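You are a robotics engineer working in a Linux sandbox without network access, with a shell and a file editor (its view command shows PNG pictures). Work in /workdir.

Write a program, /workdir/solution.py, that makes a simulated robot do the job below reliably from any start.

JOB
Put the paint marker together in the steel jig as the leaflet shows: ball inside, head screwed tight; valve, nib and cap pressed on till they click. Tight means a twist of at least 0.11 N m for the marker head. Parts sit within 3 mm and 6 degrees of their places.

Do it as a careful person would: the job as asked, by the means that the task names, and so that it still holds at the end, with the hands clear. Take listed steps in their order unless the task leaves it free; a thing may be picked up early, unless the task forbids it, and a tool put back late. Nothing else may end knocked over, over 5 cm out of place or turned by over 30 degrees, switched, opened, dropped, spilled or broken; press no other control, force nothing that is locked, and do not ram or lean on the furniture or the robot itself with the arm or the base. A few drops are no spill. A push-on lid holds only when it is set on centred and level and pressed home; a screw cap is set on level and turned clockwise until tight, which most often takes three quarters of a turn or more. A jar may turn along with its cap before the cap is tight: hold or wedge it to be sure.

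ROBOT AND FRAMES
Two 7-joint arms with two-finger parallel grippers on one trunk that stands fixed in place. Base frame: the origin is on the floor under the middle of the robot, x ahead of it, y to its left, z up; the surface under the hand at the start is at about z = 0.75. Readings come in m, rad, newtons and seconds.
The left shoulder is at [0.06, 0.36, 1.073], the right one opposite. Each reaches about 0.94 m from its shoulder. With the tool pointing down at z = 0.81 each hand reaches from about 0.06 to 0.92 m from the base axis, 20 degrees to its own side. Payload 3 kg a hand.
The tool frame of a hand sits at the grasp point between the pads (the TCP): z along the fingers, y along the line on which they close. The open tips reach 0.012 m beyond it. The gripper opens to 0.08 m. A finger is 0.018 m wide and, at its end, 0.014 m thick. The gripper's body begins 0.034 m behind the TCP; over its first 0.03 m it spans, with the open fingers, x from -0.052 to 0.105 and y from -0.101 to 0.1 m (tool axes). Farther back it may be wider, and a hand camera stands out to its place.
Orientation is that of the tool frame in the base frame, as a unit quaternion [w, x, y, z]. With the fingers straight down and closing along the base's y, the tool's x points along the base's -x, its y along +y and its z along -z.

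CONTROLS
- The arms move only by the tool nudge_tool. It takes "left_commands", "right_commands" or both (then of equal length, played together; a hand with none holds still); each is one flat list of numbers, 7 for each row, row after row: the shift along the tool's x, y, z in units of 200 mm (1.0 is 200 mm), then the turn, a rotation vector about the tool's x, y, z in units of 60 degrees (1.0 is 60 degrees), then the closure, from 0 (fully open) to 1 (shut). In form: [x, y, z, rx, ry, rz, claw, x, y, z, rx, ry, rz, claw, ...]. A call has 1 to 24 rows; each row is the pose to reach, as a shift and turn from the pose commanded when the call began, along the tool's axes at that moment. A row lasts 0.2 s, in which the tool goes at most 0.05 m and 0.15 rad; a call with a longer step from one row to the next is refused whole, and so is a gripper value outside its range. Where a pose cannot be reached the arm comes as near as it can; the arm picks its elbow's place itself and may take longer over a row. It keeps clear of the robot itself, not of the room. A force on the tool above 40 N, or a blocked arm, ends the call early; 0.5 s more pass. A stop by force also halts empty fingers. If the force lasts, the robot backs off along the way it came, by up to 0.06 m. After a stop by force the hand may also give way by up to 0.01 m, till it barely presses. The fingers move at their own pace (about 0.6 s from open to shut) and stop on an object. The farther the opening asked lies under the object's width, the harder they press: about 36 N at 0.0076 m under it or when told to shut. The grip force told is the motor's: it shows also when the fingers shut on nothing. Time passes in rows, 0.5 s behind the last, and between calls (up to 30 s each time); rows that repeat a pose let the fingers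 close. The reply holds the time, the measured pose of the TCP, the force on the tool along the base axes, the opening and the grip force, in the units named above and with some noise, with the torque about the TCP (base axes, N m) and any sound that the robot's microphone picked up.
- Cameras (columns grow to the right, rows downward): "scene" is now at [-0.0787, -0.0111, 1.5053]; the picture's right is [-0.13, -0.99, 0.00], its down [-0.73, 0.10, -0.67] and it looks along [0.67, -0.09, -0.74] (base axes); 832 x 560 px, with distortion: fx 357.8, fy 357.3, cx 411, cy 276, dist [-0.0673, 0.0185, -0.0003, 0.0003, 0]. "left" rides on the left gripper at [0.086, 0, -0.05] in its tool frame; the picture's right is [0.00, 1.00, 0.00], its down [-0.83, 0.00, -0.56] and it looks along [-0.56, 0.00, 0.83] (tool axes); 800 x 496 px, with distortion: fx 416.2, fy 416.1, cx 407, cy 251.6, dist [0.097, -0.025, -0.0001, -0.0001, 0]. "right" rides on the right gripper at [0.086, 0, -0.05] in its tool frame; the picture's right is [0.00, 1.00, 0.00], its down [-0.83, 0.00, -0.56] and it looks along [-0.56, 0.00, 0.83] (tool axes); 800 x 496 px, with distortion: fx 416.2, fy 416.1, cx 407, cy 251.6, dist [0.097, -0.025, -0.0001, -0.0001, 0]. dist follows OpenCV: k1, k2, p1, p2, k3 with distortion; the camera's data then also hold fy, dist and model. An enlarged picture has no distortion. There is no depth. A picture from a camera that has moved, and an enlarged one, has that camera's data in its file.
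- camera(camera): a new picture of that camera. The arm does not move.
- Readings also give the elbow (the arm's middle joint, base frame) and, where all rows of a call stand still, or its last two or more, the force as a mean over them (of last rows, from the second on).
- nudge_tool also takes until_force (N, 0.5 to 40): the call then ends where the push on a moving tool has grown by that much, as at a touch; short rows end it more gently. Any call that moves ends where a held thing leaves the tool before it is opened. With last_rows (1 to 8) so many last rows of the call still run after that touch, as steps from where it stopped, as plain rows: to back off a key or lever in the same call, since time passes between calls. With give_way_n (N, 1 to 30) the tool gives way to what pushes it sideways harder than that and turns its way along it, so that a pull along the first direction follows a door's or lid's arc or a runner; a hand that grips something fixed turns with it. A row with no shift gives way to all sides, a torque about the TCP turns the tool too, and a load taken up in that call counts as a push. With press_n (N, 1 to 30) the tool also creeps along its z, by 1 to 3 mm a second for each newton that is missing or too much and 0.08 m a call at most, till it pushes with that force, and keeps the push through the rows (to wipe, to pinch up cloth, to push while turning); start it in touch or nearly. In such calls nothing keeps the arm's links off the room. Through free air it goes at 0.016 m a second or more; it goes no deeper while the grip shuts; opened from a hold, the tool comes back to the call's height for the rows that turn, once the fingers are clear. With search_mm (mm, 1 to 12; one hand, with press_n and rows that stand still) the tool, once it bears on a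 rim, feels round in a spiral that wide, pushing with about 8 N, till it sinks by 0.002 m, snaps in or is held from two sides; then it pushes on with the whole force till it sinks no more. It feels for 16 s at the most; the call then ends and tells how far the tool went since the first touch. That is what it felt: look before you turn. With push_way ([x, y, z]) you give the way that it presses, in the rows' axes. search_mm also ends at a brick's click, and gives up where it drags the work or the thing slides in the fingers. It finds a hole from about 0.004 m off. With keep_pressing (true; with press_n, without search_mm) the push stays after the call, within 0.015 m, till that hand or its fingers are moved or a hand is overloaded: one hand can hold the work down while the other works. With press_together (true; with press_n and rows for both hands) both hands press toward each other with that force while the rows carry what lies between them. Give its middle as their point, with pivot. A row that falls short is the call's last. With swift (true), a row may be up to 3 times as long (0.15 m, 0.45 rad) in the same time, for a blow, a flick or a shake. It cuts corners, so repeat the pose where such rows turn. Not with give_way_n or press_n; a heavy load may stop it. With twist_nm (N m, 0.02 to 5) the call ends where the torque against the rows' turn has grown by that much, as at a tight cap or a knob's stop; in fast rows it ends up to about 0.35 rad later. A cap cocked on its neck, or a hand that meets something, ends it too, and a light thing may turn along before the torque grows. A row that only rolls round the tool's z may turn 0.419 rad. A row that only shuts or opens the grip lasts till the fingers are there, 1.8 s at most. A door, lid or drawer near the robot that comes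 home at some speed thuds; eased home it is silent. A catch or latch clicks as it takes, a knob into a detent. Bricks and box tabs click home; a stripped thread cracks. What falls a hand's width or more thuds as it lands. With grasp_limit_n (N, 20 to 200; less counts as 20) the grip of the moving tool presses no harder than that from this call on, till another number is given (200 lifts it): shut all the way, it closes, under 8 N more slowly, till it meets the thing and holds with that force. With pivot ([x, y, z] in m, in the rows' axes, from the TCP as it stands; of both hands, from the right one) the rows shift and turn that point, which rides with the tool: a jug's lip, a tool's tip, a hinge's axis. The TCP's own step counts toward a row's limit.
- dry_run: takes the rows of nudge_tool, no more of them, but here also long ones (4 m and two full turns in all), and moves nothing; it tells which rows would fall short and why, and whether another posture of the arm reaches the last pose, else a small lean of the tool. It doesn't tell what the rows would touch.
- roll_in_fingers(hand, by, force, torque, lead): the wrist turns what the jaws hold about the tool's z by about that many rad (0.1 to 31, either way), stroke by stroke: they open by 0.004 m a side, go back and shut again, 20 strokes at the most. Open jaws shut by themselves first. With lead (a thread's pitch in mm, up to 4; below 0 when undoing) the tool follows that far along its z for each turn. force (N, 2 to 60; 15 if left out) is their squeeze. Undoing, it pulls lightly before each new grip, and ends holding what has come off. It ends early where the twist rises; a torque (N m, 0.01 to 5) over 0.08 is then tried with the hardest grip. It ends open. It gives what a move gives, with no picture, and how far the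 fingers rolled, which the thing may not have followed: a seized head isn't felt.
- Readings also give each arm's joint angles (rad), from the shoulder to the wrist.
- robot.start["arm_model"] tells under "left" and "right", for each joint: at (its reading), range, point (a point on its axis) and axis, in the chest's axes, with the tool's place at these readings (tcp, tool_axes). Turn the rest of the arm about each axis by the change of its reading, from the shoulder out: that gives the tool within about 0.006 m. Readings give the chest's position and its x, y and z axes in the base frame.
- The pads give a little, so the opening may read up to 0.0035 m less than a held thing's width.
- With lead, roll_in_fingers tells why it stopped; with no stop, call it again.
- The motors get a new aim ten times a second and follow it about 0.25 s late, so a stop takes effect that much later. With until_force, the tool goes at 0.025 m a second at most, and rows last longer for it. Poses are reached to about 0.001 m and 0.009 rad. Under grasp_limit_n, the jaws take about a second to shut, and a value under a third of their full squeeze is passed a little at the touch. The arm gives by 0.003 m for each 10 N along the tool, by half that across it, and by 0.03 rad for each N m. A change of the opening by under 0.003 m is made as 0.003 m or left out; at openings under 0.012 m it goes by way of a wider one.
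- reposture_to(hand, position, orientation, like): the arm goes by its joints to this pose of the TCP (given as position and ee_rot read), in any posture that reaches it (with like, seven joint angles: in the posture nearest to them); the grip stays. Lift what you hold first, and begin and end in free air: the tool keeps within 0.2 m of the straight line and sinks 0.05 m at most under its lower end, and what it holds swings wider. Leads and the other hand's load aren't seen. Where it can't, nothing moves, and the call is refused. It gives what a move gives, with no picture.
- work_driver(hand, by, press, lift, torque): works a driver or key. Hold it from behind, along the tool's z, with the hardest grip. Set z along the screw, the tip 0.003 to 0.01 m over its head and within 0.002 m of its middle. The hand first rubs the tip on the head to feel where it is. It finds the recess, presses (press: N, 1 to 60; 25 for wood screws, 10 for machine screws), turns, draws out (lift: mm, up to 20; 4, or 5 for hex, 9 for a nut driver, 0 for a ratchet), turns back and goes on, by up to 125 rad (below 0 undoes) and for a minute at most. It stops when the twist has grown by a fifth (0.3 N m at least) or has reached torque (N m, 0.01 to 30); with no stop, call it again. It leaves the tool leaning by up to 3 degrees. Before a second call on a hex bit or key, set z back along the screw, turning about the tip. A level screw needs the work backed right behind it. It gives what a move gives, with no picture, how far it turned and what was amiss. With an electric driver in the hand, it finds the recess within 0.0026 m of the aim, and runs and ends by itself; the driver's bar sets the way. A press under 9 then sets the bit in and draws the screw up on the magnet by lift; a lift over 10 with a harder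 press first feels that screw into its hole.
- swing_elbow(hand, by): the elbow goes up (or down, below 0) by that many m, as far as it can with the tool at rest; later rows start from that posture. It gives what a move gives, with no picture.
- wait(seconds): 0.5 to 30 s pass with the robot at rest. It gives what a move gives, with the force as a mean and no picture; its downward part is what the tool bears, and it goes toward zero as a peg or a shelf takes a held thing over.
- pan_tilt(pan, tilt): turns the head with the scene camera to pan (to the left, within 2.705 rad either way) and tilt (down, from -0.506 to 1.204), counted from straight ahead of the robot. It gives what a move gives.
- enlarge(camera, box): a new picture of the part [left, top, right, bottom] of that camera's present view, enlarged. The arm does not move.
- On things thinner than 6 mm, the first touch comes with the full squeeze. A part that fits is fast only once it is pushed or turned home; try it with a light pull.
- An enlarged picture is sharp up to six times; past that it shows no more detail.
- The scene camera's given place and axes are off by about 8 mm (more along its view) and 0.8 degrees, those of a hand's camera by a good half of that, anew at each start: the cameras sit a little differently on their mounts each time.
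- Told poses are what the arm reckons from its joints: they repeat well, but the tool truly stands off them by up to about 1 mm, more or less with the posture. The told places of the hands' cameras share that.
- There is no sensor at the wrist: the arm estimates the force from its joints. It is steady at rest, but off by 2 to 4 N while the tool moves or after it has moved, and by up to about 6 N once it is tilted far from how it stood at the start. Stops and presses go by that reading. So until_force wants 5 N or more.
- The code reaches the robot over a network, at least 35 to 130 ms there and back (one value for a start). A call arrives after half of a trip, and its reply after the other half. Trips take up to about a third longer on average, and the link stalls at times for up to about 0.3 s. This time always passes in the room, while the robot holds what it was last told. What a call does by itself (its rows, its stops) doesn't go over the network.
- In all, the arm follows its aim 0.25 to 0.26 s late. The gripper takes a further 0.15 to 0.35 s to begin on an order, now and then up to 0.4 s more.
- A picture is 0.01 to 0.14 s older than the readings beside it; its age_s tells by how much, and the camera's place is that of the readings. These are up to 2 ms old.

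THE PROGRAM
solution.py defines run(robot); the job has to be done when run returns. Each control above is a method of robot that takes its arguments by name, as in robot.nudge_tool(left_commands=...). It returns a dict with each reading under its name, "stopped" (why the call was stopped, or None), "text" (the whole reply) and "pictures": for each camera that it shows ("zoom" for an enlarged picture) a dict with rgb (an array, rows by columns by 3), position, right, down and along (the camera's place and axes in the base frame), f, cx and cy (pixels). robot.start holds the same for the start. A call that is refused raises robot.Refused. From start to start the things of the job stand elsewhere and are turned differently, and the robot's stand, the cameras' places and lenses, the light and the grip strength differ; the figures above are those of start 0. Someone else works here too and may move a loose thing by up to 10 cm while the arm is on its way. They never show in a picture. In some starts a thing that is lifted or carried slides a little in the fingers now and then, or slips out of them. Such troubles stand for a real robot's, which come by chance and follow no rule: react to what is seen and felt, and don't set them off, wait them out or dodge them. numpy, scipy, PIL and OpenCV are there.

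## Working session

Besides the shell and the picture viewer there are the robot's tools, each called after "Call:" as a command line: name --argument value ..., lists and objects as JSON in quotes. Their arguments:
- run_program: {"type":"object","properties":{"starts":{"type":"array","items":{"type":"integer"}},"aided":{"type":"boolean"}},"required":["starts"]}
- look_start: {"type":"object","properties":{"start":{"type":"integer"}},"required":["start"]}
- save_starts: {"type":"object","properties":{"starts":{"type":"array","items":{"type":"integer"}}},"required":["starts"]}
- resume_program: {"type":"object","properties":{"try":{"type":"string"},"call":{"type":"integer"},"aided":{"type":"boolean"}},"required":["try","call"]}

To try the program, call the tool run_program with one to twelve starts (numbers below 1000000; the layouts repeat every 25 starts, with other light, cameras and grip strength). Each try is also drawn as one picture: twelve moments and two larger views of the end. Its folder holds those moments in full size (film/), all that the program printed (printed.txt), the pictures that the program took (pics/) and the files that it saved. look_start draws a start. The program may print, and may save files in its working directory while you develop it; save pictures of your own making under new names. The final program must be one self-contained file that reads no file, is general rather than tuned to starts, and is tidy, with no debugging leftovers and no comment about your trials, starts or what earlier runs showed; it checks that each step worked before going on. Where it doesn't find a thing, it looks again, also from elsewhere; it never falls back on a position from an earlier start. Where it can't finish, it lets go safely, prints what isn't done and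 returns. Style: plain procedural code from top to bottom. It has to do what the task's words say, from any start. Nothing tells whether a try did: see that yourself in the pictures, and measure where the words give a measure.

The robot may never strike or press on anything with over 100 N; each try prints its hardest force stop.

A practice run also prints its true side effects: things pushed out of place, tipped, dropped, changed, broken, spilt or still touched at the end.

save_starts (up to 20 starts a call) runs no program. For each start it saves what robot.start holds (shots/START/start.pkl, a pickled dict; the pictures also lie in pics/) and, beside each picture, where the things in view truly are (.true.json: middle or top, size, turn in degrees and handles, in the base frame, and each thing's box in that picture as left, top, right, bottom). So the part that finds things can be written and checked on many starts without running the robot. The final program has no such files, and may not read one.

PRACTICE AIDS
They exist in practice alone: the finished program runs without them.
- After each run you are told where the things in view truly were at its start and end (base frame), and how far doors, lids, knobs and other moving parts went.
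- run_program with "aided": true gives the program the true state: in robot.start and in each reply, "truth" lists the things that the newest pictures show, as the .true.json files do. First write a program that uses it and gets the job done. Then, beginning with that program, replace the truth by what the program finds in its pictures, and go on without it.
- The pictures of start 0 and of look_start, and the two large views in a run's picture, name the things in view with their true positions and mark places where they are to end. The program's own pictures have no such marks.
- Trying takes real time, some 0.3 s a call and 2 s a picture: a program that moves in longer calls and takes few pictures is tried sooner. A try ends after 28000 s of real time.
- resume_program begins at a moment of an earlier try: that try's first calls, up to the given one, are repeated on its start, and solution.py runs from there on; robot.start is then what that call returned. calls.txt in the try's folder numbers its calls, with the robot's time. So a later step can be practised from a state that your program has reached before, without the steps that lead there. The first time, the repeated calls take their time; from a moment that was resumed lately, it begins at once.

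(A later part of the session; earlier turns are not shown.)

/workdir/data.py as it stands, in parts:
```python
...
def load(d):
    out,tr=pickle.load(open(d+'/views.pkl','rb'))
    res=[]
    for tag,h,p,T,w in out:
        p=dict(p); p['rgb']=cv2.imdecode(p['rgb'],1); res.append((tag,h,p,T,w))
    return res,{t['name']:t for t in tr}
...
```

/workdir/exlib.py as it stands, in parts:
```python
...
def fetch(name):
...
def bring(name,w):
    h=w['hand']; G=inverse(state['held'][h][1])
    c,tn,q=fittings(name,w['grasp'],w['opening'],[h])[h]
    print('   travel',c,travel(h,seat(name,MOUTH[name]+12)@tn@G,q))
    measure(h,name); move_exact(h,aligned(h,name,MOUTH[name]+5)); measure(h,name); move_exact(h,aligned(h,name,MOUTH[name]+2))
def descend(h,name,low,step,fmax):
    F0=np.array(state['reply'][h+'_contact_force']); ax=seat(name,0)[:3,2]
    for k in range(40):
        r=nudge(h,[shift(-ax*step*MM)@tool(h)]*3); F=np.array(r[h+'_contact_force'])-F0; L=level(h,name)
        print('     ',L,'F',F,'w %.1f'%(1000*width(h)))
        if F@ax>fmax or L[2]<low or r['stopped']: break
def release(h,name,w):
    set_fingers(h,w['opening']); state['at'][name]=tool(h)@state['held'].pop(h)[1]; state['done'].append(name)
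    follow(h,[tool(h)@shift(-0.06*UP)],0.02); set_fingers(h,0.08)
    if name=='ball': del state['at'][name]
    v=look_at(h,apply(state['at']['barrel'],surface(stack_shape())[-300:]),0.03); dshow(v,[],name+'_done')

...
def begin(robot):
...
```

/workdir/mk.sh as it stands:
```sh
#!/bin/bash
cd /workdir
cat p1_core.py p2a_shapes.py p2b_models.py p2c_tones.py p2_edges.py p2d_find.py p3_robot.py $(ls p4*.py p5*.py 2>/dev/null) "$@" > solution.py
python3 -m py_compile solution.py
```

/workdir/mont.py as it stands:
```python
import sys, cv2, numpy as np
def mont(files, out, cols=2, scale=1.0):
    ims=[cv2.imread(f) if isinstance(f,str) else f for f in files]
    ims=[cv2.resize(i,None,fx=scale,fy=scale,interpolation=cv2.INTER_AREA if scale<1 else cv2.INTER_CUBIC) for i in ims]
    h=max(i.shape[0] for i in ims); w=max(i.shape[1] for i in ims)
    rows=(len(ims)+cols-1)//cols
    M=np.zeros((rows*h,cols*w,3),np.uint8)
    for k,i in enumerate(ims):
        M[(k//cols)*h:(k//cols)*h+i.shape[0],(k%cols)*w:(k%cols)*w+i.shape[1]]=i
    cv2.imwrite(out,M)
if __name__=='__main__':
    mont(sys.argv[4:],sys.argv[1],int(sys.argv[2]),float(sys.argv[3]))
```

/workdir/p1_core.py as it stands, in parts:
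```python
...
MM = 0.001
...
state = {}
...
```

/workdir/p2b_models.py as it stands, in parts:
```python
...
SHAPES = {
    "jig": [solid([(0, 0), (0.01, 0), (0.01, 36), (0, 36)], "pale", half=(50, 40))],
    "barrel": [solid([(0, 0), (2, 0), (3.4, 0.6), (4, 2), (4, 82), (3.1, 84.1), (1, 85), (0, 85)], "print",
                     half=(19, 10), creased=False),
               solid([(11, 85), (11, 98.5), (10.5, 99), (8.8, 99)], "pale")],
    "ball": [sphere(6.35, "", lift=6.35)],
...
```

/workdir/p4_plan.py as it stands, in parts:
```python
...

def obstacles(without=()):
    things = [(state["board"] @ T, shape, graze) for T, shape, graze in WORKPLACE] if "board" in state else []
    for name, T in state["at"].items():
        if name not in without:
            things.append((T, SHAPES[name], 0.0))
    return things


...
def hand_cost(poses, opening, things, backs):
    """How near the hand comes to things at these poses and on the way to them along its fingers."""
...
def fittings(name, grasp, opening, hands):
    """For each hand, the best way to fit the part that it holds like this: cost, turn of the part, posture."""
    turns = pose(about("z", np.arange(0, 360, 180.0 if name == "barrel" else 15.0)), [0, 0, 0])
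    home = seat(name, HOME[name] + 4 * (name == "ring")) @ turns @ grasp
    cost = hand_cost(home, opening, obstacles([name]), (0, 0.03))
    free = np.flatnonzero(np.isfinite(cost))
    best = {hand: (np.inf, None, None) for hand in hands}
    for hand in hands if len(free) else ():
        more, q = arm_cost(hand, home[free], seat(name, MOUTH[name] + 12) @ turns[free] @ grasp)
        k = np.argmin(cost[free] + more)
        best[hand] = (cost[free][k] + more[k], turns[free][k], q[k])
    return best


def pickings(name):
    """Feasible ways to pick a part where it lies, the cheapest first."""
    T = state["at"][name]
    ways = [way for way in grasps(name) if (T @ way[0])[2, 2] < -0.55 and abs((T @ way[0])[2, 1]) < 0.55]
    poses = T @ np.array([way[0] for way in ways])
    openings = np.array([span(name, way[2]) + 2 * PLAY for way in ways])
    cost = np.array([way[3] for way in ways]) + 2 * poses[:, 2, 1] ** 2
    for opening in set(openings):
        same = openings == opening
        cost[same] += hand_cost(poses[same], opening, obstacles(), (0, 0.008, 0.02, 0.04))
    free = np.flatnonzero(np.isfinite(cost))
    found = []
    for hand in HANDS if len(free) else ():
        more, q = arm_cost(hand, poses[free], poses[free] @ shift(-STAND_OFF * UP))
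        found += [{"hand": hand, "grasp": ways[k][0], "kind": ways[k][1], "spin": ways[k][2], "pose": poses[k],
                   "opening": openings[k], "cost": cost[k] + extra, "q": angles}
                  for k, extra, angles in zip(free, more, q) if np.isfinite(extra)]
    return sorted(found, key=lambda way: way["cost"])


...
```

Call:
run_program --starts '[10,14,22]' --aided true

```text
start 10: the program crashed; ended at 107 s after 88 calls; force stops 0; side effects: none; picture: runs/014_start10/film.png
truly, at the start (base frame, m): steel jig middle [0.63, -0.09, 0.776], turned -180.0 degrees; marker barrel middle [0.742, -0.103, 0.807], turned 104.0 degrees; mixing ball middle [0.522, 0.005, 0.764], turned 179.0 degrees; yellow flow ring middle [0.763, 0.012, 0.762], turned -72.0 degrees; marker valve middle [0.653, -0.019, 0.771], turned -160.0 degrees; marker head middle [0.546, 0.149, 0.766], turned -83.0 degrees; marker nib middle [0.465, 0.048, 0.757], turned 128.0 degrees; marker cap middle [0.502, -0.125, 0.772], turned 31.0 degrees; paint marker leaflet middle [0.65, -0.448, 0.883], turned -180.0 degrees; purple tape roll middle [0.468, -0.311, 0.772], turned 0.0 degrees; paint marker board middle [0.63, -0.05, 0.761], turned -180.0 degrees
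truly, at the end (base frame, m): steel jig middle [0.63, -0.09, 0.776], turned 180.0 degrees; marker barrel middle [0.631, -0.089, 0.819], turned 0.0 degrees; yellow flow ring middle [0.763, 0.012, 0.762], turned -72.0 degrees; marker valve middle [0.653, -0.019, 0.771], turned -160.0 degrees; marker head middle [0.546, 0.149, 0.766], turned -83.0 degrees; marker nib middle [0.465, 0.048, 0.757], turned 128.0 degrees; marker cap middle [0.502, -0.123, 0.773], turned 60.0 degrees; paint marker board middle [0.63, -0.05, 0.761], turned -180.0 degrees; purple tape roll middle [0.468, -0.311, 0.772], turned 0.0 degrees; paint marker leaflet middle [0.65, -0.448, 0.883], turned -180.0 degrees; webcam middle [1.008, -0.151, 0.794], turned 0.0 degrees
 gap -4.1
cap 0.76 [-1.49  1.57  0.36] [-0.86  0.51 -0.  ]
SAVED s0 27
barrel right (0, 0) 0 1.1
   travel True
   relook barrel [0.72 0.72 0.42]
   floor gap -1.8
   at [ 741.58 -103.31  807.71] [ 0.01 -0.01  1.  ]
   at grasp r [ 741.7 -103.2  829.1] F [ 1.6 -1.1  1.4] w 36.6
   goal [ 741.68 -103.47  828.71]
   gripped r [ 741.8 -103.2  829.1] F [ 1.8 -1.4  1.2] w 27.4
   grip force 38.9
   lifted r [ 741.3 -103.1  868.5] F [ 1.8 -0.3 -0.9] w 27.4
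   travel 0.16400291257922367 True
   in hand 0.61 [-1.13 -0.26  0.17] [ 0.48  1.17 -0.  ]
   jig 0.54 [ 2.3  -1.72 -1.69] [0.   0.01 1.  ]
   in hand 0.65 [-0.03 -0.01 -0.29] [0.03 0.16 0.  ]
   jig 0.57 [0.55 0.32 0.28] [-0. -0.  1.]
      [ 0.68  0.41 23.05] F [ 1.5 -0.5 -0.1] w 27.4
      [ 0.32  0.3  19.55] F [ 0.7 -0.1  0.4] w 27.4
      [ 0.11  0.16 16.65] F [0.8 0.2 0.2] w 27.4
      [ 0.24  0.25 13.15] F [ 1.  -0.2  1.2] w 27.4
      [ 0.33  0.49 10.95] F [ 1.2 -0.7  1. ] w 27.4
      [0.22 0.39 7.95] F [ 2.1 -1.4  1.5] w 27.4
      [0.31 0.29 4.95] F [ 2.2 -1.1  1.7] w 27.4
      [0.1  0.24 1.85] F [ 1.7 -1.1  0.5] w 27.4
      [0.12 0.44 1.65] F [ 0.9 -1.8  5.2] w 27.4
      [0.29 0.4  1.44] F [-0.6 -2.7 10.9] w 27.4
SAVED barrel 63
ball right (-15, -2.5) 210 1.86
   travel True
   relook ball [0.47 0.48]
   floor gap -3.7
   at [521.48   4.36 764.35] [0. 0. 1.]
   at grasp r [524.6   6.4 773.4] F [ 1.7 -1.9  0.7] w 21.5
   goal [524.48   6.09 773.4 ]
   gripped r [524.6   6.4 773.4] F [ 1.  -2.1  0.6] w 10.9
   grip force 39.0
   lifted r [524.1   6.4 813.6] F [1.4 0.3 0.8] w 10.9
   travel 0.5683841164121244 True
   in hand 0.35 [ 1.18 -0.11  4.65] [0. 0. 0.]
   stack 0.29 [ 1.61 -0.3   0.34] [ 0.01 -0.    1.  ]
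   in hand 0.37 [ 0.85 -0.08 -0.56] [0. 0. 0.]
   stack 0.31 [0.88 0.5  0.18] [0.01 0.   1.  ]
      [  0.12  -0.49 101.96] F [-0.4  0.8  0.3] w 10.9
      [  0.13  -0.29 100.86] F [-0.5  0.3  0.8] w 10.9
SAVED ball 88
Traceback (most recent call last):
  File "solution.py", line 1018, in run
    w=fetch(name); bring(name,w); descend(w['hand'],name,low,step,fmax); release(w['hand'],name,w); save(name)
  File "solution.py", line 937, in fetch
    h=w['hand']; print(name,h,w['kind'],w['spin'],round(w['total'],2))
      ~^^^^^^^^
TypeError: 'NoneType' object is not subscriptable

start 14: the program crashed; ended at 116 s after 95 calls; force stops 0; side effects: none; picture: runs/014_start14/film.png
truly, at the start (base frame, m): steel jig middle [0.68, 0.01, 0.776], turned -180.0 degrees; marker barrel middle [0.777, 0.047, 0.807], turned -172.0 degrees; mixing ball middle [0.707, 0.104, 0.764], turned 29.0 degrees; yellow flow ring middle [0.633, 0.135, 0.762], turned -37.0 degrees; marker valve middle [0.809, 0.113, 0.771], turned -67.0 degrees; marker head middle [0.583, 0.014, 0.774], turned -129.0 degrees; marker nib middle [0.739, 0.161, 0.758], turned 105.0 degrees; marker cap middle [0.552, 0.104, 0.772], turned 155.0 degrees; purple tape roll middle [0.518, -0.211, 0.772], turned 0.0 degrees; paint marker leaflet middle [0.7, -0.348, 0.883], turned -180.0 degrees; paint marker board middle [0.68, 0.05, 0.761], turned -180.0 degrees
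truly, at the end (base frame, m): steel jig middle [0.68, 0.01, 0.776], turned 180.0 degrees; marker barrel middle [0.68, 0.009, 0.819], turned -180.0 degrees; mixing ball middle [0.681, 0.01, 0.78], turned 149.0 degrees; yellow flow ring middle [0.633, 0.135, 0.762], turned -37.0 degrees; marker valve middle [0.809, 0.113, 0.771], turned -67.0 degrees; marker head middle [0.582, 0.015, 0.774], turned 152.0 degrees; marker nib middle [0.739, 0.161, 0.758], turned 105.0 degrees; marker cap middle [0.552, 0.106, 0.773], turned 125.0 degrees; paint marker board middle [0.68, 0.05, 0.761], turned -180.0 degrees; purple tape roll middle [0.518, -0.211, 0.772], turned 0.0 degrees; paint marker leaflet middle [0.7, -0.348, 0.883], turned -180.0 degrees; webcam middle [1.058, -0.051, 0.794], turned 0.0 degrees
  relook barrel [0.67 0.67 0.5 ]
   floor gap -1.5
   at [777.22  47.59 807.7 ] [-0.01 -0.    1.  ]
   at grasp l [776.4  47.4 830.8] F [-1.4 -1.6  1. ] w 37.2
   goal [776.08  47.38 830.59]
   gripped l [776.4  47.3 830.9] F [-1.8 -2.1  0.9] w 27.5
   grip force 42.0
   lifted l [776.4  47.6 870.4] F [-2.2 -1.1 -1.6] w 27.5
   travel 0.1731557645106873 True
   in hand 0.62 [-1.13 -0.29 -0.13] [ 0.28  1.62 -0.07]
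   jig 0.47 [-2.19  0.75 -2.05] [-0.01  0.01  1.  ]
   in hand 0.63 [-0.11 -0.03 -0.02] [ 0.05  0.1  -0.01]
   jig 0.55 [-0.17 -0.27  0.13] [-0.01  0.01  1.  ]
      [ 0.12  0.1  22.78] F [0.2 0.4 0.4] w 27.5
      [-0.14  0.16 19.98] F [-0.4  0.7  0. ] w 27.5
      [-0.12  0.09 16.78] F [-0.3  1.1 -0.6] w 27.5
      [-0.15  0.   13.38] F [-0.5 -0.1  0.4] w 27.5
      [-0.37 -0.08 11.38] F [ 0.3 -0.3  1.4] w 27.5
      [-0.2   0.06  7.38] F [-0.8  0.   1. ] w 27.5
      [-0.22  0.09  4.48] F [-0.4  0.1  0.4] w 27.5
      [-0.34 -0.06  2.48] F [0.1 0.5 3.7] w 27.5
      [-0.38 -0.26  2.27] F [-0.2  1.6  8.9] w 27.5
      [-0.18 -0.28  2.27] F [-0.5  1.1 12.3] w 27.5
SAVED barrel 63
ball left (-15, -2.5) 210 1.87
   travel True
   relook ball [0.54 0.52]
   floor gap 1.0
   at [707.5  104.51 765.32] [-0.  0.  1.]
   at grasp l [710.5 106.4 774.1] F [-1.8 -0.7 -0.2] w 21.3
   goal [710.5  106.24 774.38]
   gripped l [710.5 106.5 774.1] F [-1.9 -0.8 -0.3] w 10.6
   grip force 42.4
   lifted l [710.6 106.4 815.2] F [-0.9 -0.8 -1.3] w 10.6
   travel 0.5679498133956665 True
   in hand 0.44 [ 0.75 -0.13  0.59] [0. 0. 0.]
   stack 0.43 [ 1.29 -0.95 -2.77] [-0.01  0.01  1.  ]
   in hand 0.43 [ 0.18 -0.13  4.64] [ 0. -0. -0.]
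   stack 0.45 [0.24 0.24 0.03] [-0.01  0.01  1.  ]
      [  0.3    0.52 102.12] F [-0.1  0.1  0.3] w 10.6
      [  0.19   0.43 101.12] F [-0.5 -0.3  0.1] w 10.6
      [  0.09   0.53 100.12] F [ 0.5 -0.1 -0.4] w 10.6
      #92 nudge_tool ['heard: thud']
SAVED ball 95
Traceback (most recent call last):
  File "solution.py", line 1018, in run
    w=fetch(name); bring(name,w); descend(w['hand'],name,low,step,fmax); release(w['hand'],name,w); save(name)
  File "solution.py", line 937, in fetch
    h=w['hand']; print(name,h,w['kind'],w['spin'],round(w['total'],2))
      ~^^^^^^^^
TypeError: 'NoneType' object is not subscriptable

start 22: the program crashed; ended at 110 s after 96 calls; force stops 0; side effects: none; picture: runs/014_start22/film.png
truly, at the start (base frame, m): steel jig middle [0.603, -0.002, 0.776], turned 179.0 degrees; marker barrel middle [0.734, 0.006, 0.807], turned -32.0 degrees; mixing ball middle [0.479, 0.131, 0.764], turned -133.0 degrees; yellow flow ring middle [0.748, 0.114, 0.762], turned -96.0 degrees; marker valve middle [0.664, 0.096, 0.771], turned 1.0 degrees; marker head middle [0.425, 0.021, 0.766], turned -178.0 degrees; marker nib middle [0.715, 0.06, 0.765], turned -21.0 degrees; marker cap middle [0.524, 0.123, 0.772], turned 146.0 degrees; purple tape roll middle [0.468, -0.211, 0.772], turned 0.0 degrees; paint marker leaflet middle [0.65, -0.348, 0.883], turned -180.0 degrees; paint marker board middle [0.63, 0.05, 0.761], turned -180.0 degrees
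truly, at the end (base frame, m): steel jig middle [0.603, -0.002, 0.776], turned 179.0 degrees; marker barrel middle [0.603, -0.002, 0.819], turned -1.0 degrees; mixing ball middle [0.602, -0.002, 0.78], turned 40.0 degrees; yellow flow ring middle [0.748, 0.114, 0.762], turned -96.0 degrees; marker valve middle [0.664, 0.096, 0.771], turned 1.0 degrees; marker head middle [0.425, 0.021, 0.766], turned -178.0 degrees; marker nib middle [0.717, 0.06, 0.765], turned -13.0 degrees; marker cap middle [0.523, 0.124, 0.773], turned 132.0 degrees; paint marker board middle [0.63, 0.05, 0.761], turned -180.0 degrees; purple tape roll middle [0.468, -0.211, 0.772], turned 0.0 degrees; paint marker leaflet middle [0.65, -0.348, 0.883], turned -180.0 degrees; webcam middle [1.008, -0.051, 0.794], turned 0.0 degrees
l left (0, 0) 180 1.1
   travel True
   relook barrel [0.71 0.71 0.45]
   floor gap -1.7
   at [732.81   5.99 807.55] [0. 0. 1.]
   at grasp l [732.9   5.8 828.3] F [-0.3  0.4  0. ] w 36.7
   goal [732.85   6.05 828.55]
   gripped l [732.9   5.8 828.2] F [-0.2  0.5  0. ] w 27.6
   grip force 34.6
   lifted l [733.2   5.5 868.4] F [-1.3  0.7  1. ] w 27.6
   travel 0.16400035375078859 True
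   in hand 0.55 [-1.86 -0.15  1.41] [-0.52  0.12  0.  ]
   jig 0.55 [ 1.13  1.86 -1.62] [-0.  0.  1.]
   in hand 0.55 [-0.18 -0.01  0.15] [ 0.14  0.07 -0.  ]
   jig 0.58 [ 0.22  0.06 -0.1 ] [-0.  0.  1.]
      [-0.04  0.25 23.44] F [-0.9  1.4  0.5] w 27.6
      [-0.05  0.26 20.34] F [-0.6  0.7  1. ] w 27.6
      [-0.15  0.03 17.44] F [-0.6  0.5  0.6] w 27.6
      [ 0.04  0.15 14.84] F [-1.3  0.   0.7] w 27.6
      [-0.06  0.   11.74] F [-1.6  0.1  0.2] w 27.6
      [-0.18  0.21  8.74] F [-1.8  0.1  0.8] w 27.6
      [-0.28  0.12  5.44] F [-0.8  0.9  0.5] w 27.6
      [-0.09  0.1   2.04] F [-0.9  0.   0. ] w 27.6
      [ 0.1   0.11 -0.06] F [-0.4 -0.6  1.4] w 27.6
      [ 0.26  0.21 -0.27] F [-1.1 -0.1  6.4] w 27.6
      [ 0.42 -0.19 -0.37] F [-2.5  0.8 12. ] w 27.6
SAVED barrel 67
ball left (-15, -2.5) 165 1.86
   travel True
   relook ball [0.54 0.49]
   floor gap 2.0
   at [481.42 130.32 766.3 ] [0. 0. 1.]
   at grasp l [484.6 129.9 776.1] F [-1.3 -0.1  1.5] w 21.3
   goal [484.77 129.42 775.36]
   gripped l [485.3 129.8 776.3] F [-1.5 -0.3  1.6] w 10.9
   grip force 34.0
   lifted l [484.6 129.6 815.7] F [-0.3  0.3  2. ] w 10.9
   travel 0.5679589496538539 True
   in hand 0.40 [ 0.13 -0.6  -0.08] [0. 0. 0.]
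   stack 0.44 [-0.44 -0.62 -0.13] [0. 0. 1.]
   in hand 0.38 [ 0.58 -0.02 -0.24] [0. 0. 0.]
   stack 0.44 [ 0.28 -0.02 -0.37] [0. 0. 1.]
      [  0.01  -0.48 101.8 ] F [ 0.2 -0.3 -0.3] w 10.9
      [  0.3   -0.38 100.9 ] F [-0.5  0.  -0.3] w 10.9
      #93 nudge_tool ['heard: thud']
SAVED ball 96
Traceback (most recent call last):
  File "solution.py", line 1018, in run
    w=fetch(name); bring(name,w); descend(w['hand'],name,low,step,fmax); release(w['hand'],name,w); save(name)
  File "solution.py", line 937, in fetch
    h=w['hand']; print(name,h,w['kind'],w['spin'],round(w['total'],2))
      ~^^^^^^^^
TypeError: 'NoneType' object is not subscriptable
```

```bash
cd /workdir; python3 - <<'EOF'
s=open('p4_plan.py').read()
s=s.replace('''def obstacles(without=()):''','''def obstacles(wanted=None):''')
s=s.replace('''    for name, T in state["at"].items():
        if name not in without:
            things.append((T, SHAPES[name], 0.0))
    return things''','''    return things + [(T, SHAPES[name], 2.2 * MM * (name == wanted)) for name, T in state["at"].items()]''')
s=s.replace('obstacles([name]), (0, 0.03))','obstacles(), (0, 0.03))').replace('opening, obstacles(), (0, 0.008','opening, obstacles(name), (0, 0.008')
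s=s.replace('''    cost = hand_cost(home, opening, obstacles(), (0, 0.03))''','''    things = [(T, shape, graze + 2 * MM * any(shape is SHAPES[part] for part in state["done"]))
              for T, shape, graze in obstacles() if shape is not SHAPES[name]]
    cost = hand_cost(home, opening, things, (0, 0.03))''')
open('p4_plan.py','w').write(s)
EOF
cat >> dev_common.py <<'EOF'
def restore(robot,tag):
    import glob
    best=None
    for f in sorted(glob.glob('/workdir/runs/*/%s.pkl'%tag)):
        s=pickle.load(open(f,'rb'))
        if 'sig' in s and np.abs(s['sig']-np.r_[robot.start['left_position'],robot.start['right_position']]).max()<0.002: best=s
    state.update(best); state.update(robot=robot,reply=robot.start)
def save(tag):
    state['sig']=np.r_[state['reply']['left_position'],state['reply']['right_position']]
    pickle.dump({k:v for k,v in state.items() if k not in('robot','reply')},open(tag+'.pkl','wb')); print('SAVED',tag,state['calls'])
def guarded(f,robot):
    import traceback
    try: f(robot)
    except Exception: print(traceback.format_exc())
    print('\n'*2500)
EOF
cat > ex4.py <<'EOF'
def main(robot):
    begin(robot)
    for name,low,step,fmax in (('barrel',-4,5,6),('ball',102,1,5),('valve',80,1.5,28),('ring',98,1.5,8),('head',85,1.5,10)):
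        w=fetch(name); bring(name,w); descend(w['hand'],name,low,step,fmax); release(w['hand'],name,w); save(name)
def run(robot): guarded(main,robot)
EOF
./mk.sh dev_common.py exlib.py ex4.py
```

```text
(no output)
```

Call:
run_program --starts '[10,22]' --aided true

```text
start 10: the program ran to its end; ended at 250 s after 198 calls; force stops 0; side effects: none; picture: runs/015_start10/film.png
truly, at the start (base frame, m): steel jig middle [0.63, -0.09, 0.776], turned -180.0 degrees; marker barrel middle [0.742, -0.103, 0.807], turned 104.0 degrees; mixing ball middle [0.522, 0.005, 0.764], turned 179.0 degrees; yellow flow ring middle [0.763, 0.012, 0.762], turned -72.0 degrees; marker valve middle [0.653, -0.019, 0.771], turned -160.0 degrees; marker head middle [0.546, 0.149, 0.766], turned -83.0 degrees; marker nib middle [0.465, 0.048, 0.757], turned 128.0 degrees; marker cap middle [0.502, -0.125, 0.772], turned 31.0 degrees; paint marker leaflet middle [0.65, -0.448, 0.883], turned -180.0 degrees; purple tape roll middle [0.468, -0.311, 0.772], turned 0.0 degrees; paint marker board middle [0.63, -0.05, 0.761], turned -180.0 degrees
truly, at the end (base frame, m): steel jig middle [0.63, -0.09, 0.776], turned 180.0 degrees; marker barrel middle [0.631, -0.089, 0.819], turned 0.0 degrees; yellow flow ring middle [0.691, -0.06, 0.768], turned -20.0 degrees; marker valve middle [0.631, -0.089, 0.871], turned 153.0 degrees; marker head middle [0.631, -0.089, 0.885], turned -44.0 degrees; marker nib middle [0.465, 0.048, 0.757], turned 128.0 degrees; marker cap middle [0.502, -0.123, 0.773], turned 60.0 degrees; paint marker board middle [0.63, -0.05, 0.761], turned -180.0 degrees; purple tape roll middle [0.468, -0.311, 0.772], turned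 0.0 degrees; paint marker leaflet middle [0.65, -0.448, 0.883], turned -180.0 degrees; webcam middle [1.008, -0.151, 0.794], turned 0.0 degrees; desk calendar middle [0.995, -0.365, 0.814], turned 4.0 degrees

start 22: the program ran to its end; ended at 241 s after 203 calls; force stops 0; side effects: none; picture: runs/015_start22/film.png
truly, at the start (base frame, m): steel jig middle [0.603, -0.002, 0.776], turned 179.0 degrees; marker barrel middle [0.734, 0.006, 0.807], turned -32.0 degrees; mixing ball middle [0.479, 0.131, 0.764], turned -133.0 degrees; yellow flow ring middle [0.748, 0.114, 0.762], turned -96.0 degrees; marker valve middle [0.664, 0.096, 0.771], turned 1.0 degrees; marker head middle [0.425, 0.021, 0.766], turned -178.0 degrees; marker nib middle [0.715, 0.06, 0.765], turned -21.0 degrees; marker cap middle [0.524, 0.123, 0.772], turned 146.0 degrees; purple tape roll middle [0.468, -0.211, 0.772], turned 0.0 degrees; paint marker leaflet middle [0.65, -0.348, 0.883], turned -180.0 degrees; paint marker board middle [0.63, 0.05, 0.761], turned -180.0 degrees
truly, at the end (base frame, m): steel jig middle [0.604, -0.002, 0.776], turned 179.0 degrees; marker barrel middle [0.605, -0.003, 0.819], turned 179.0 degrees; mixing ball middle [0.607, -0.001, 0.78], turned -117.0 degrees; yellow flow ring middle [0.605, -0.003, 0.876], turned 59.0 degrees; marker valve middle [0.605, -0.003, 0.87], turned 31.0 degrees; marker head middle [0.605, -0.003, 0.885], turned -127.0 degrees; marker nib middle [0.717, 0.06, 0.765], turned -13.0 degrees; marker cap middle [0.523, 0.123, 0.773], turned 132.0 degrees; paint marker board middle [0.631, 0.05, 0.761], turned -180.0 degrees; purple tape roll middle [0.468, -0.211, 0.772], turned 0.0 degrees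; paint marker leaflet middle [0.65, -0.348, 0.883], turned -180.0 degrees; webcam middle [1.008, -0.051, 0.794], turned 0.0 degrees
```

```bash
cd /workdir; for s in 10 22; do echo == $s; sed -n '/SAVED ball/,$p' runs/015_start$s/printed.txt | grep -v '^$' | cut -c1-200; done
```

```text
== 10
SAVED ball 89
valve right (-15, -2.5) 225 2.08
   travel True
   relook valve [0.75 0.76 0.33]
   floor gap -0.4
   at [653.52 -18.89 771.03] [-0.  0.  1.]
   at grasp r [656.  -16.8 787. ] F [1.5 0.4 0.3] w 21.5
   goal [655.93 -16.37 787.23]
   gripped r [656.  -16.7 787. ] F [1.5 0.4 0.5] w 10.9
   grip force 39.9
   lifted r [656.3 -17.6 826.8] F [ 0.6  1.3 -0.4] w 10.9
   travel 0.32927647102971797 True
   in hand 0.59 [-1.57 -0.1   1.29] [ 1.22  0.32 -0.33]
   stack 0.29 [1.13 0.65 0.78] [0.01 0.   1.  ]
   in hand 0.62 [-0.5   0.1   0.23] [ 0.2  -0.61 -0.07]
   stack 0.29 [-0.31 -0.08 -0.33] [0.01 0.   1.  ]
      [ 0.55 -0.1  99.48] F [ 0.  -0.2 -0.2] w 10.6
      [ 0.46 -0.09 97.38] F [-0.7 -0.4 -0.1] w 10.6
      [ 0.56 -0.08 96.38] F [-0.8 -0.4  0.3] w 10.6
      [ 0.66  0.02 96.28] F [-0.6 -0.3  2.7] w 10.6
      [ 1.03  0.33 96.17] F [-1.4 -0.5  6.4] w 10.6
      [ 0.97  0.16 96.15] F [-0.7  0.4  8. ] w 10.6
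      [ 1.07  0.56 96.16] F [-1.2  0.2 11.6] w 10.6
      [ 1.27  0.56 96.16] F [-1.9  0.2 13.6] w 10.6
      [ 1.57  0.86 96.06] F [-3.   0.  17.3] w 10.6
      [ 1.87  1.16 95.86] F [-3.7  0.1 19.2] w 10.6
      [ 1.92  1.09 95.75] F [-3.6  0.5 22.6] w 10.6
      [ 2.19  1.53 95.74] F [-3.9 -0.5 24.4] w 10.6
      [ 2.88  1.5  95.45] F [-4.6 -0.4 27.4] w 10.6
      [ 2.94  1.5  94.94] F [-3.7 -0.1 28.3] w 10.6
SAVED valve 125
ring right (-15, 0) 315 2.03
   travel True
   relook ring [0.95 0.95 0.25]
   floor gap -1.0
   at [763.19  12.2  762.1 ] [-0.  0.  1.]
   at grasp r [762.3  12.7 773.1] F [ 2.2 -0.1  1.7] w 30.0
   goal [762.45  12.91 773.45]
   gripped r [763.2  12.8 773.3] F [ 1.4 -0.6  1.2] w 18.8
   grip force 39.0
   lifted r [762.8  12.9 812.7] F [ 0.8 -1.4 -0.5] w 18.8
   travel 0.34562215965403986 True
   in hand 0.63 [ 1.96  0.72 -3.13] [-0.14  2.62  0.04]
   stack 0.22 [ 0.27 -0.06 -0.13] [0.   0.01 1.  ]
   in hand 0.63 [ 0.83  0.31 -0.69] [-1.04 -1.05  0.33]
   stack 0.19 [-0.45 -0.02 -0.66] [0.   0.01 1.  ]
      [ -0.68   0.27 114.  ] F [-0.5 -0.6 -0.4] w 18.8
      [  0.05  -0.05 112.61] F [ 0.9 -0.9  0. ] w 18.8
      [  0.52   0.08 111.2 ] F [ 1.  -0.7  0.3] w 18.8
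      [  0.45   0.2  110.41] F [ 1.5 -0.4  0.5] w 18.8
      [  0.78   0.39 110.32] F [ 1.7 -0.6  2.3] w 18.8
      [  1.21   0.6  109.63] F [ 2.5 -0.5  5.3] w 18.8
      [  1.71   0.7  109.23] F [ 2.9 -0.9  6.7] w 18.8
      [  2.71   0.8  109.13] F [ 3.8 -1.2  8.1] w 18.8
SAVED ring 160
head right (-50, 0) 180 1.82
   travel True
   relook head [0.6  0.59 0.6 ]
   floor gap -0.9
   at [546.56 147.71 765.77] [-0.99 -0.12 -0.01]
   at grasp r [546.9 147.8 768.5] F [2.  0.  2.8] w 40.6
   goal [547.1  147.78 768.64]
   gripped r [548.  147.7 768.5] F [1.4 0.  2.4] w 30.7
   grip force 38.5
   lifted r [547.2 147.7 808. ] F [ 3.4 -1.3 -1.3] w 30.7
   travel 0.32743286685917705 True
   in hand 0.65 [ 1.26 -0.01 -0.43] [-0.49 -1.34  0.58]
   stack 0.36 [-1.46 -0.67 -0.95] [0.   0.01 1.  ]
   in hand 0.49 [-2.49  0.01  0.85] [ 0.11 -8.76 -0.02]
   stack 0.38 [-0.65  1.62  0.7 ] [0.   0.01 1.  ]
      [  0.05   0.04 101.76] F [ 0.  -0.2  0.3] w 30.7
      [-0.04  0.06 99.66] F [-0.3  0.1  0.9] w 30.7
      [ 0.06 -0.13 98.55] F [-0.5 -0.5  0.9] w 30.7
      [ 0.07 -0.01 96.56] F [-0.3 -0.7  1. ] w 30.7
      [-0.03  0.1  95.56] F [-0.5 -1.5  0.7] w 30.7
      [ 0.08  0.01 94.26] F [-0.9 -1.4 -0.1] w 30.7
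      [ 0.19 -0.17 92.25] F [-0.4 -2.3  0.4] w 30.7
      [ 0.29 -0.52 92.05] F [-0.8 -3.   3.1] w 30.7
      [ 0.59 -0.12 92.05] F [-1.1 -3.8  5.6] w 30.7
      [ 1.4  -0.58 91.95] F [-2.1 -3.8  9.9] w 30.7
      [ 1.33 -0.42 91.84] F [-2.1 -4.4 11.8] w 30.7
SAVED head 198
== 22
SAVED ball 87
valve left (0, 0) 195 1.01
   travel True
   relook valve [0.72 0.72 0.29]
   floor gap -0.6
   at [663.89  96.1  771.03] [ 0. -0.  1.]
   at grasp l [663.9  95.9 785.8] F [ 0.2 -0.1  0.3] w 20.6
   goal [663.89  96.03 785.33]
   gripped l [663.8  95.9 785.7] F [ 0.2 -0.2  0.1] w 10.9
   grip force 33.5
   lifted l [663.8  96.6 825.2] F [-1.   0.7  3.4] w 10.9
   travel 0.40880105839727626 True
   in hand 0.70 [-0.85  0.26  1.15] [-0.53  1.26 -0.  ]
   stack 0.36 [-0.07 -0.05  0.16] [0. 0. 1.]
   in hand 0.68 [ 0.36 -0.   -0.14] [ 0.17  1.44 -0.01]
   stack 0.33 [ 0.15 -0.01  0.07] [0.01 0.   1.  ]
      [-0.16 -0.11 99.48] F [ 0.3  0.  -0.3] w 10.9
      [-0.04 -0.1  97.38] F [-0.3  0.6 -0.6] w 10.9
      [ 0.26  0.11 95.98] F [-0.7  0.5  0.1] w 10.9
      [ 0.27  0.31 94.68] F [-0.9  0.5  0.7] w 10.9
      [ 0.28  0.11 92.98] F [-0.7  1.   0.8] w 10.9
      [ 0.49  0.22 91.78] F [-0.8  1.2  0.9] w 10.9
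      [ 0.5   0.22 90.38] F [-1.4  1.1  0.9] w 10.9
      [ 0.31 -0.08 89.08] F [-1.1  0.6  2.5] w 10.9
      [ 0.52 -0.13 88.88] F [-1.6  0.9  4.8] w 10.9
      [ 0.83 -0.33 88.78] F [-2.   1.2  6.7] w 10.9
      [ 1.14  0.23 88.38] F [-2.4  0.7  8.2] w 10.9
      [ 1.15 -0.17 88.08] F [-3.2  0.6 11.2] w 10.9
      [ 0.97 -0.23 87.88] F [-2.9  0.4 12.8] w 10.9
      [ 1.23 -0.6  87.88] F [-3.5  0.6 14.9] w 10.9
      [ 1.42 -0.93 87.78] F [-4.1  1.  18.1] w 10.9
      [ 1.57 -1.05 87.68] F [-5.   0.8 20. ] w 10.9
      #125 nudge_tool ['heard: snap']
      [ 1.53 -1.33 86.78] F [-5.3  1.2 22. ] w 10.9
      [ 1.65 -1.38 86.68] F [-5.8  1.3 23.7] w 10.9
      [ 1.71 -1.69 86.29] F [-6.4  1.5 26.6] w 10.9
      [ 1.82 -2.09 86.19] F [-7.   2.1 29. ] w 10.9
SAVED valve 132
ring left (0, 0) 165 1.29
   travel True
   relook ring [0.98 0.98 0.46]
   floor gap -1.4
   at [748.64 113.9  762.13] [ 0.   -0.01  1.  ]
   at grasp l [748.8 113.9 771.9] F [-0.9  1.5  0. ] w 30.1
   goal [748.69 113.84 771.58]
   gripped l [748.5 114.1 771.7] F [-0.6  0.2 -0.1] w 19.6
   grip force 34.1
   lifted l [748.3 113.4 812.4] F [-0.9 -0.3  0. ] w 19.6
   travel 0.26653303172402587 True
   in hand 0.80 [-1.83 -0.16  0.93] [ 0.43  0.06 -0.  ]
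   stack 0.49 [ 1.39 -1.34 -0.1 ] [0.01 0.   1.  ]
   in hand 0.79 [ 0.06  0.   -0.04] [ 0. -0. -0.]
   stack 0.50 [ 0.03 -0.06 -0.03] [0.01 0.   1.  ]
      [  0.13   0.   113.56] F [-0.4  0.5 -0.4] w 19.6
      [  0.05  -0.2  112.26] F [-0.6  0.6 -0.4] w 19.6
      [  0.16   0.   111.26] F [-0.4  0.7 -0.6] w 19.6
      [  0.38   0.11 108.86] F [-0.5  0.8 -0.7] w 19.6
      [  0.29   0.11 108.06] F [-0.5  0.8 -0.8] w 19.6
      [  0.53  -0.18 105.86] F [-0.5  0.4 -0.6] w 19.6
      [  0.54  -0.08 104.66] F [-0.5  0.2 -0.6] w 19.6
      [  0.16   0.11 102.86] F [-0.3 -0.3 -0.8] w 19.6
      [  0.58   0.02 101.66] F [-0.3 -0.6 -0.8] w 19.6
      [  0.49  -0.18 100.86] F [-0.5 -0.1  0.2] w 19.6
      [  0.83  -0.58 100.77] F [-0.9 -0.2  3.2] w 19.6
      [  1.02  -0.18 100.77] F [-1.5 -0.5  5. ] w 19.6
      [  0.87  -0.43 100.67] F [-0.8  0.   8.3] w 19.6
SAVED ring 165
head left (-60, 0) 180 2.33
   travel True
   relook head [0.49 0.48 0.47]
   floor gap -2.9
   at [425.01  21.7  766.39] [-0.03  1.    0.03]
   at grasp l [425.4  20.  769.8] F [-0.9  0.2  0.4] w 39.9
   goal [425.05  20.15 769.59]
   gripped l [425.4  20.1 769.9] F [-1.   0.2  1.1] w 30.8
   grip force 33.6
   lifted l [425.5  20.  809.4] F [-0.3 -0.8 -1.2] w 30.8
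   travel 0.40155345517771596 True
   in hand 0.49 [-0.41 -0.25  1.87] [ 0.1   2.15 -0.17]
   stack 0.49 [-0.37  0.08  1.56] [0.01 0.   1.  ]
   in hand 0.54 [-0.14 -0.11  0.09] [-0.04  0.09  0.07]
   stack 0.38 [ 0.2   0.11 -0.19] [0.01 0.   1.  ]
      [  0.25   0.55 101.73] F [ 0.1  0.1 -0.3] w 30.8
      [  0.46   0.36 100.53] F [ 0.2 -0.5  0.1] w 30.8
      [ 0.32  0.22 99.64] F [ 0.  -0.5  2.7] w 30.8
      [ 0.23  0.32 98.04] F [-0.4  0.1  3.6] w 30.8
      [-0.09 -0.14 95.82] F [-0.3 -0.6  0.6] w 30.8
      [ 0.02  0.06 94.53] F [-0.5 -0.7  0.8] w 30.8
      [-0.07  0.06 93.42] F [-0.8 -0.8  1.9] w 30.8
      [ 0.06 -0.02 93.32] F [-1.6 -0.4  6.1] w 30.8
      [ 0.17 -0.12 93.22] F [-2.3  0.   8.2] w 30.8
      [ 0.17 -0.42 93.12] F [-3.5  0.7 13.2] w 30.8
SAVED head 203
```

```bash
cd /workdir; ls runs/015_start10/*.jpg | tr '\n' ' ' | sed 's#runs/015_start10/##g'; r=runs/015_start10; python3 mont.py tmp/m1.png 2 1 $r/d011*.jpg $r/d015*.jpg $r/d019*.jpg runs/015_start22/d019*.jpg
```

```text
d001_barrel.jpg d002_barrel_in.jpg d003_barrel_in.jpg d004_barrel_done.jpg d005_ball.jpg d006_ball_in.jpg d007_ball_in.jpg d008_ball_done.jpg d009_valve.jpg d010_valve_in.jpg d011_valve_in.jpg d012_valve_done.jpg d013_ring.jpg d014_ring_in.jpg d015_ring_in.jpg d016_ring_done.jpg d017_head.jpg d018_head_in.jpg d019_head_in.jpg d020_head_done.jpg 
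```

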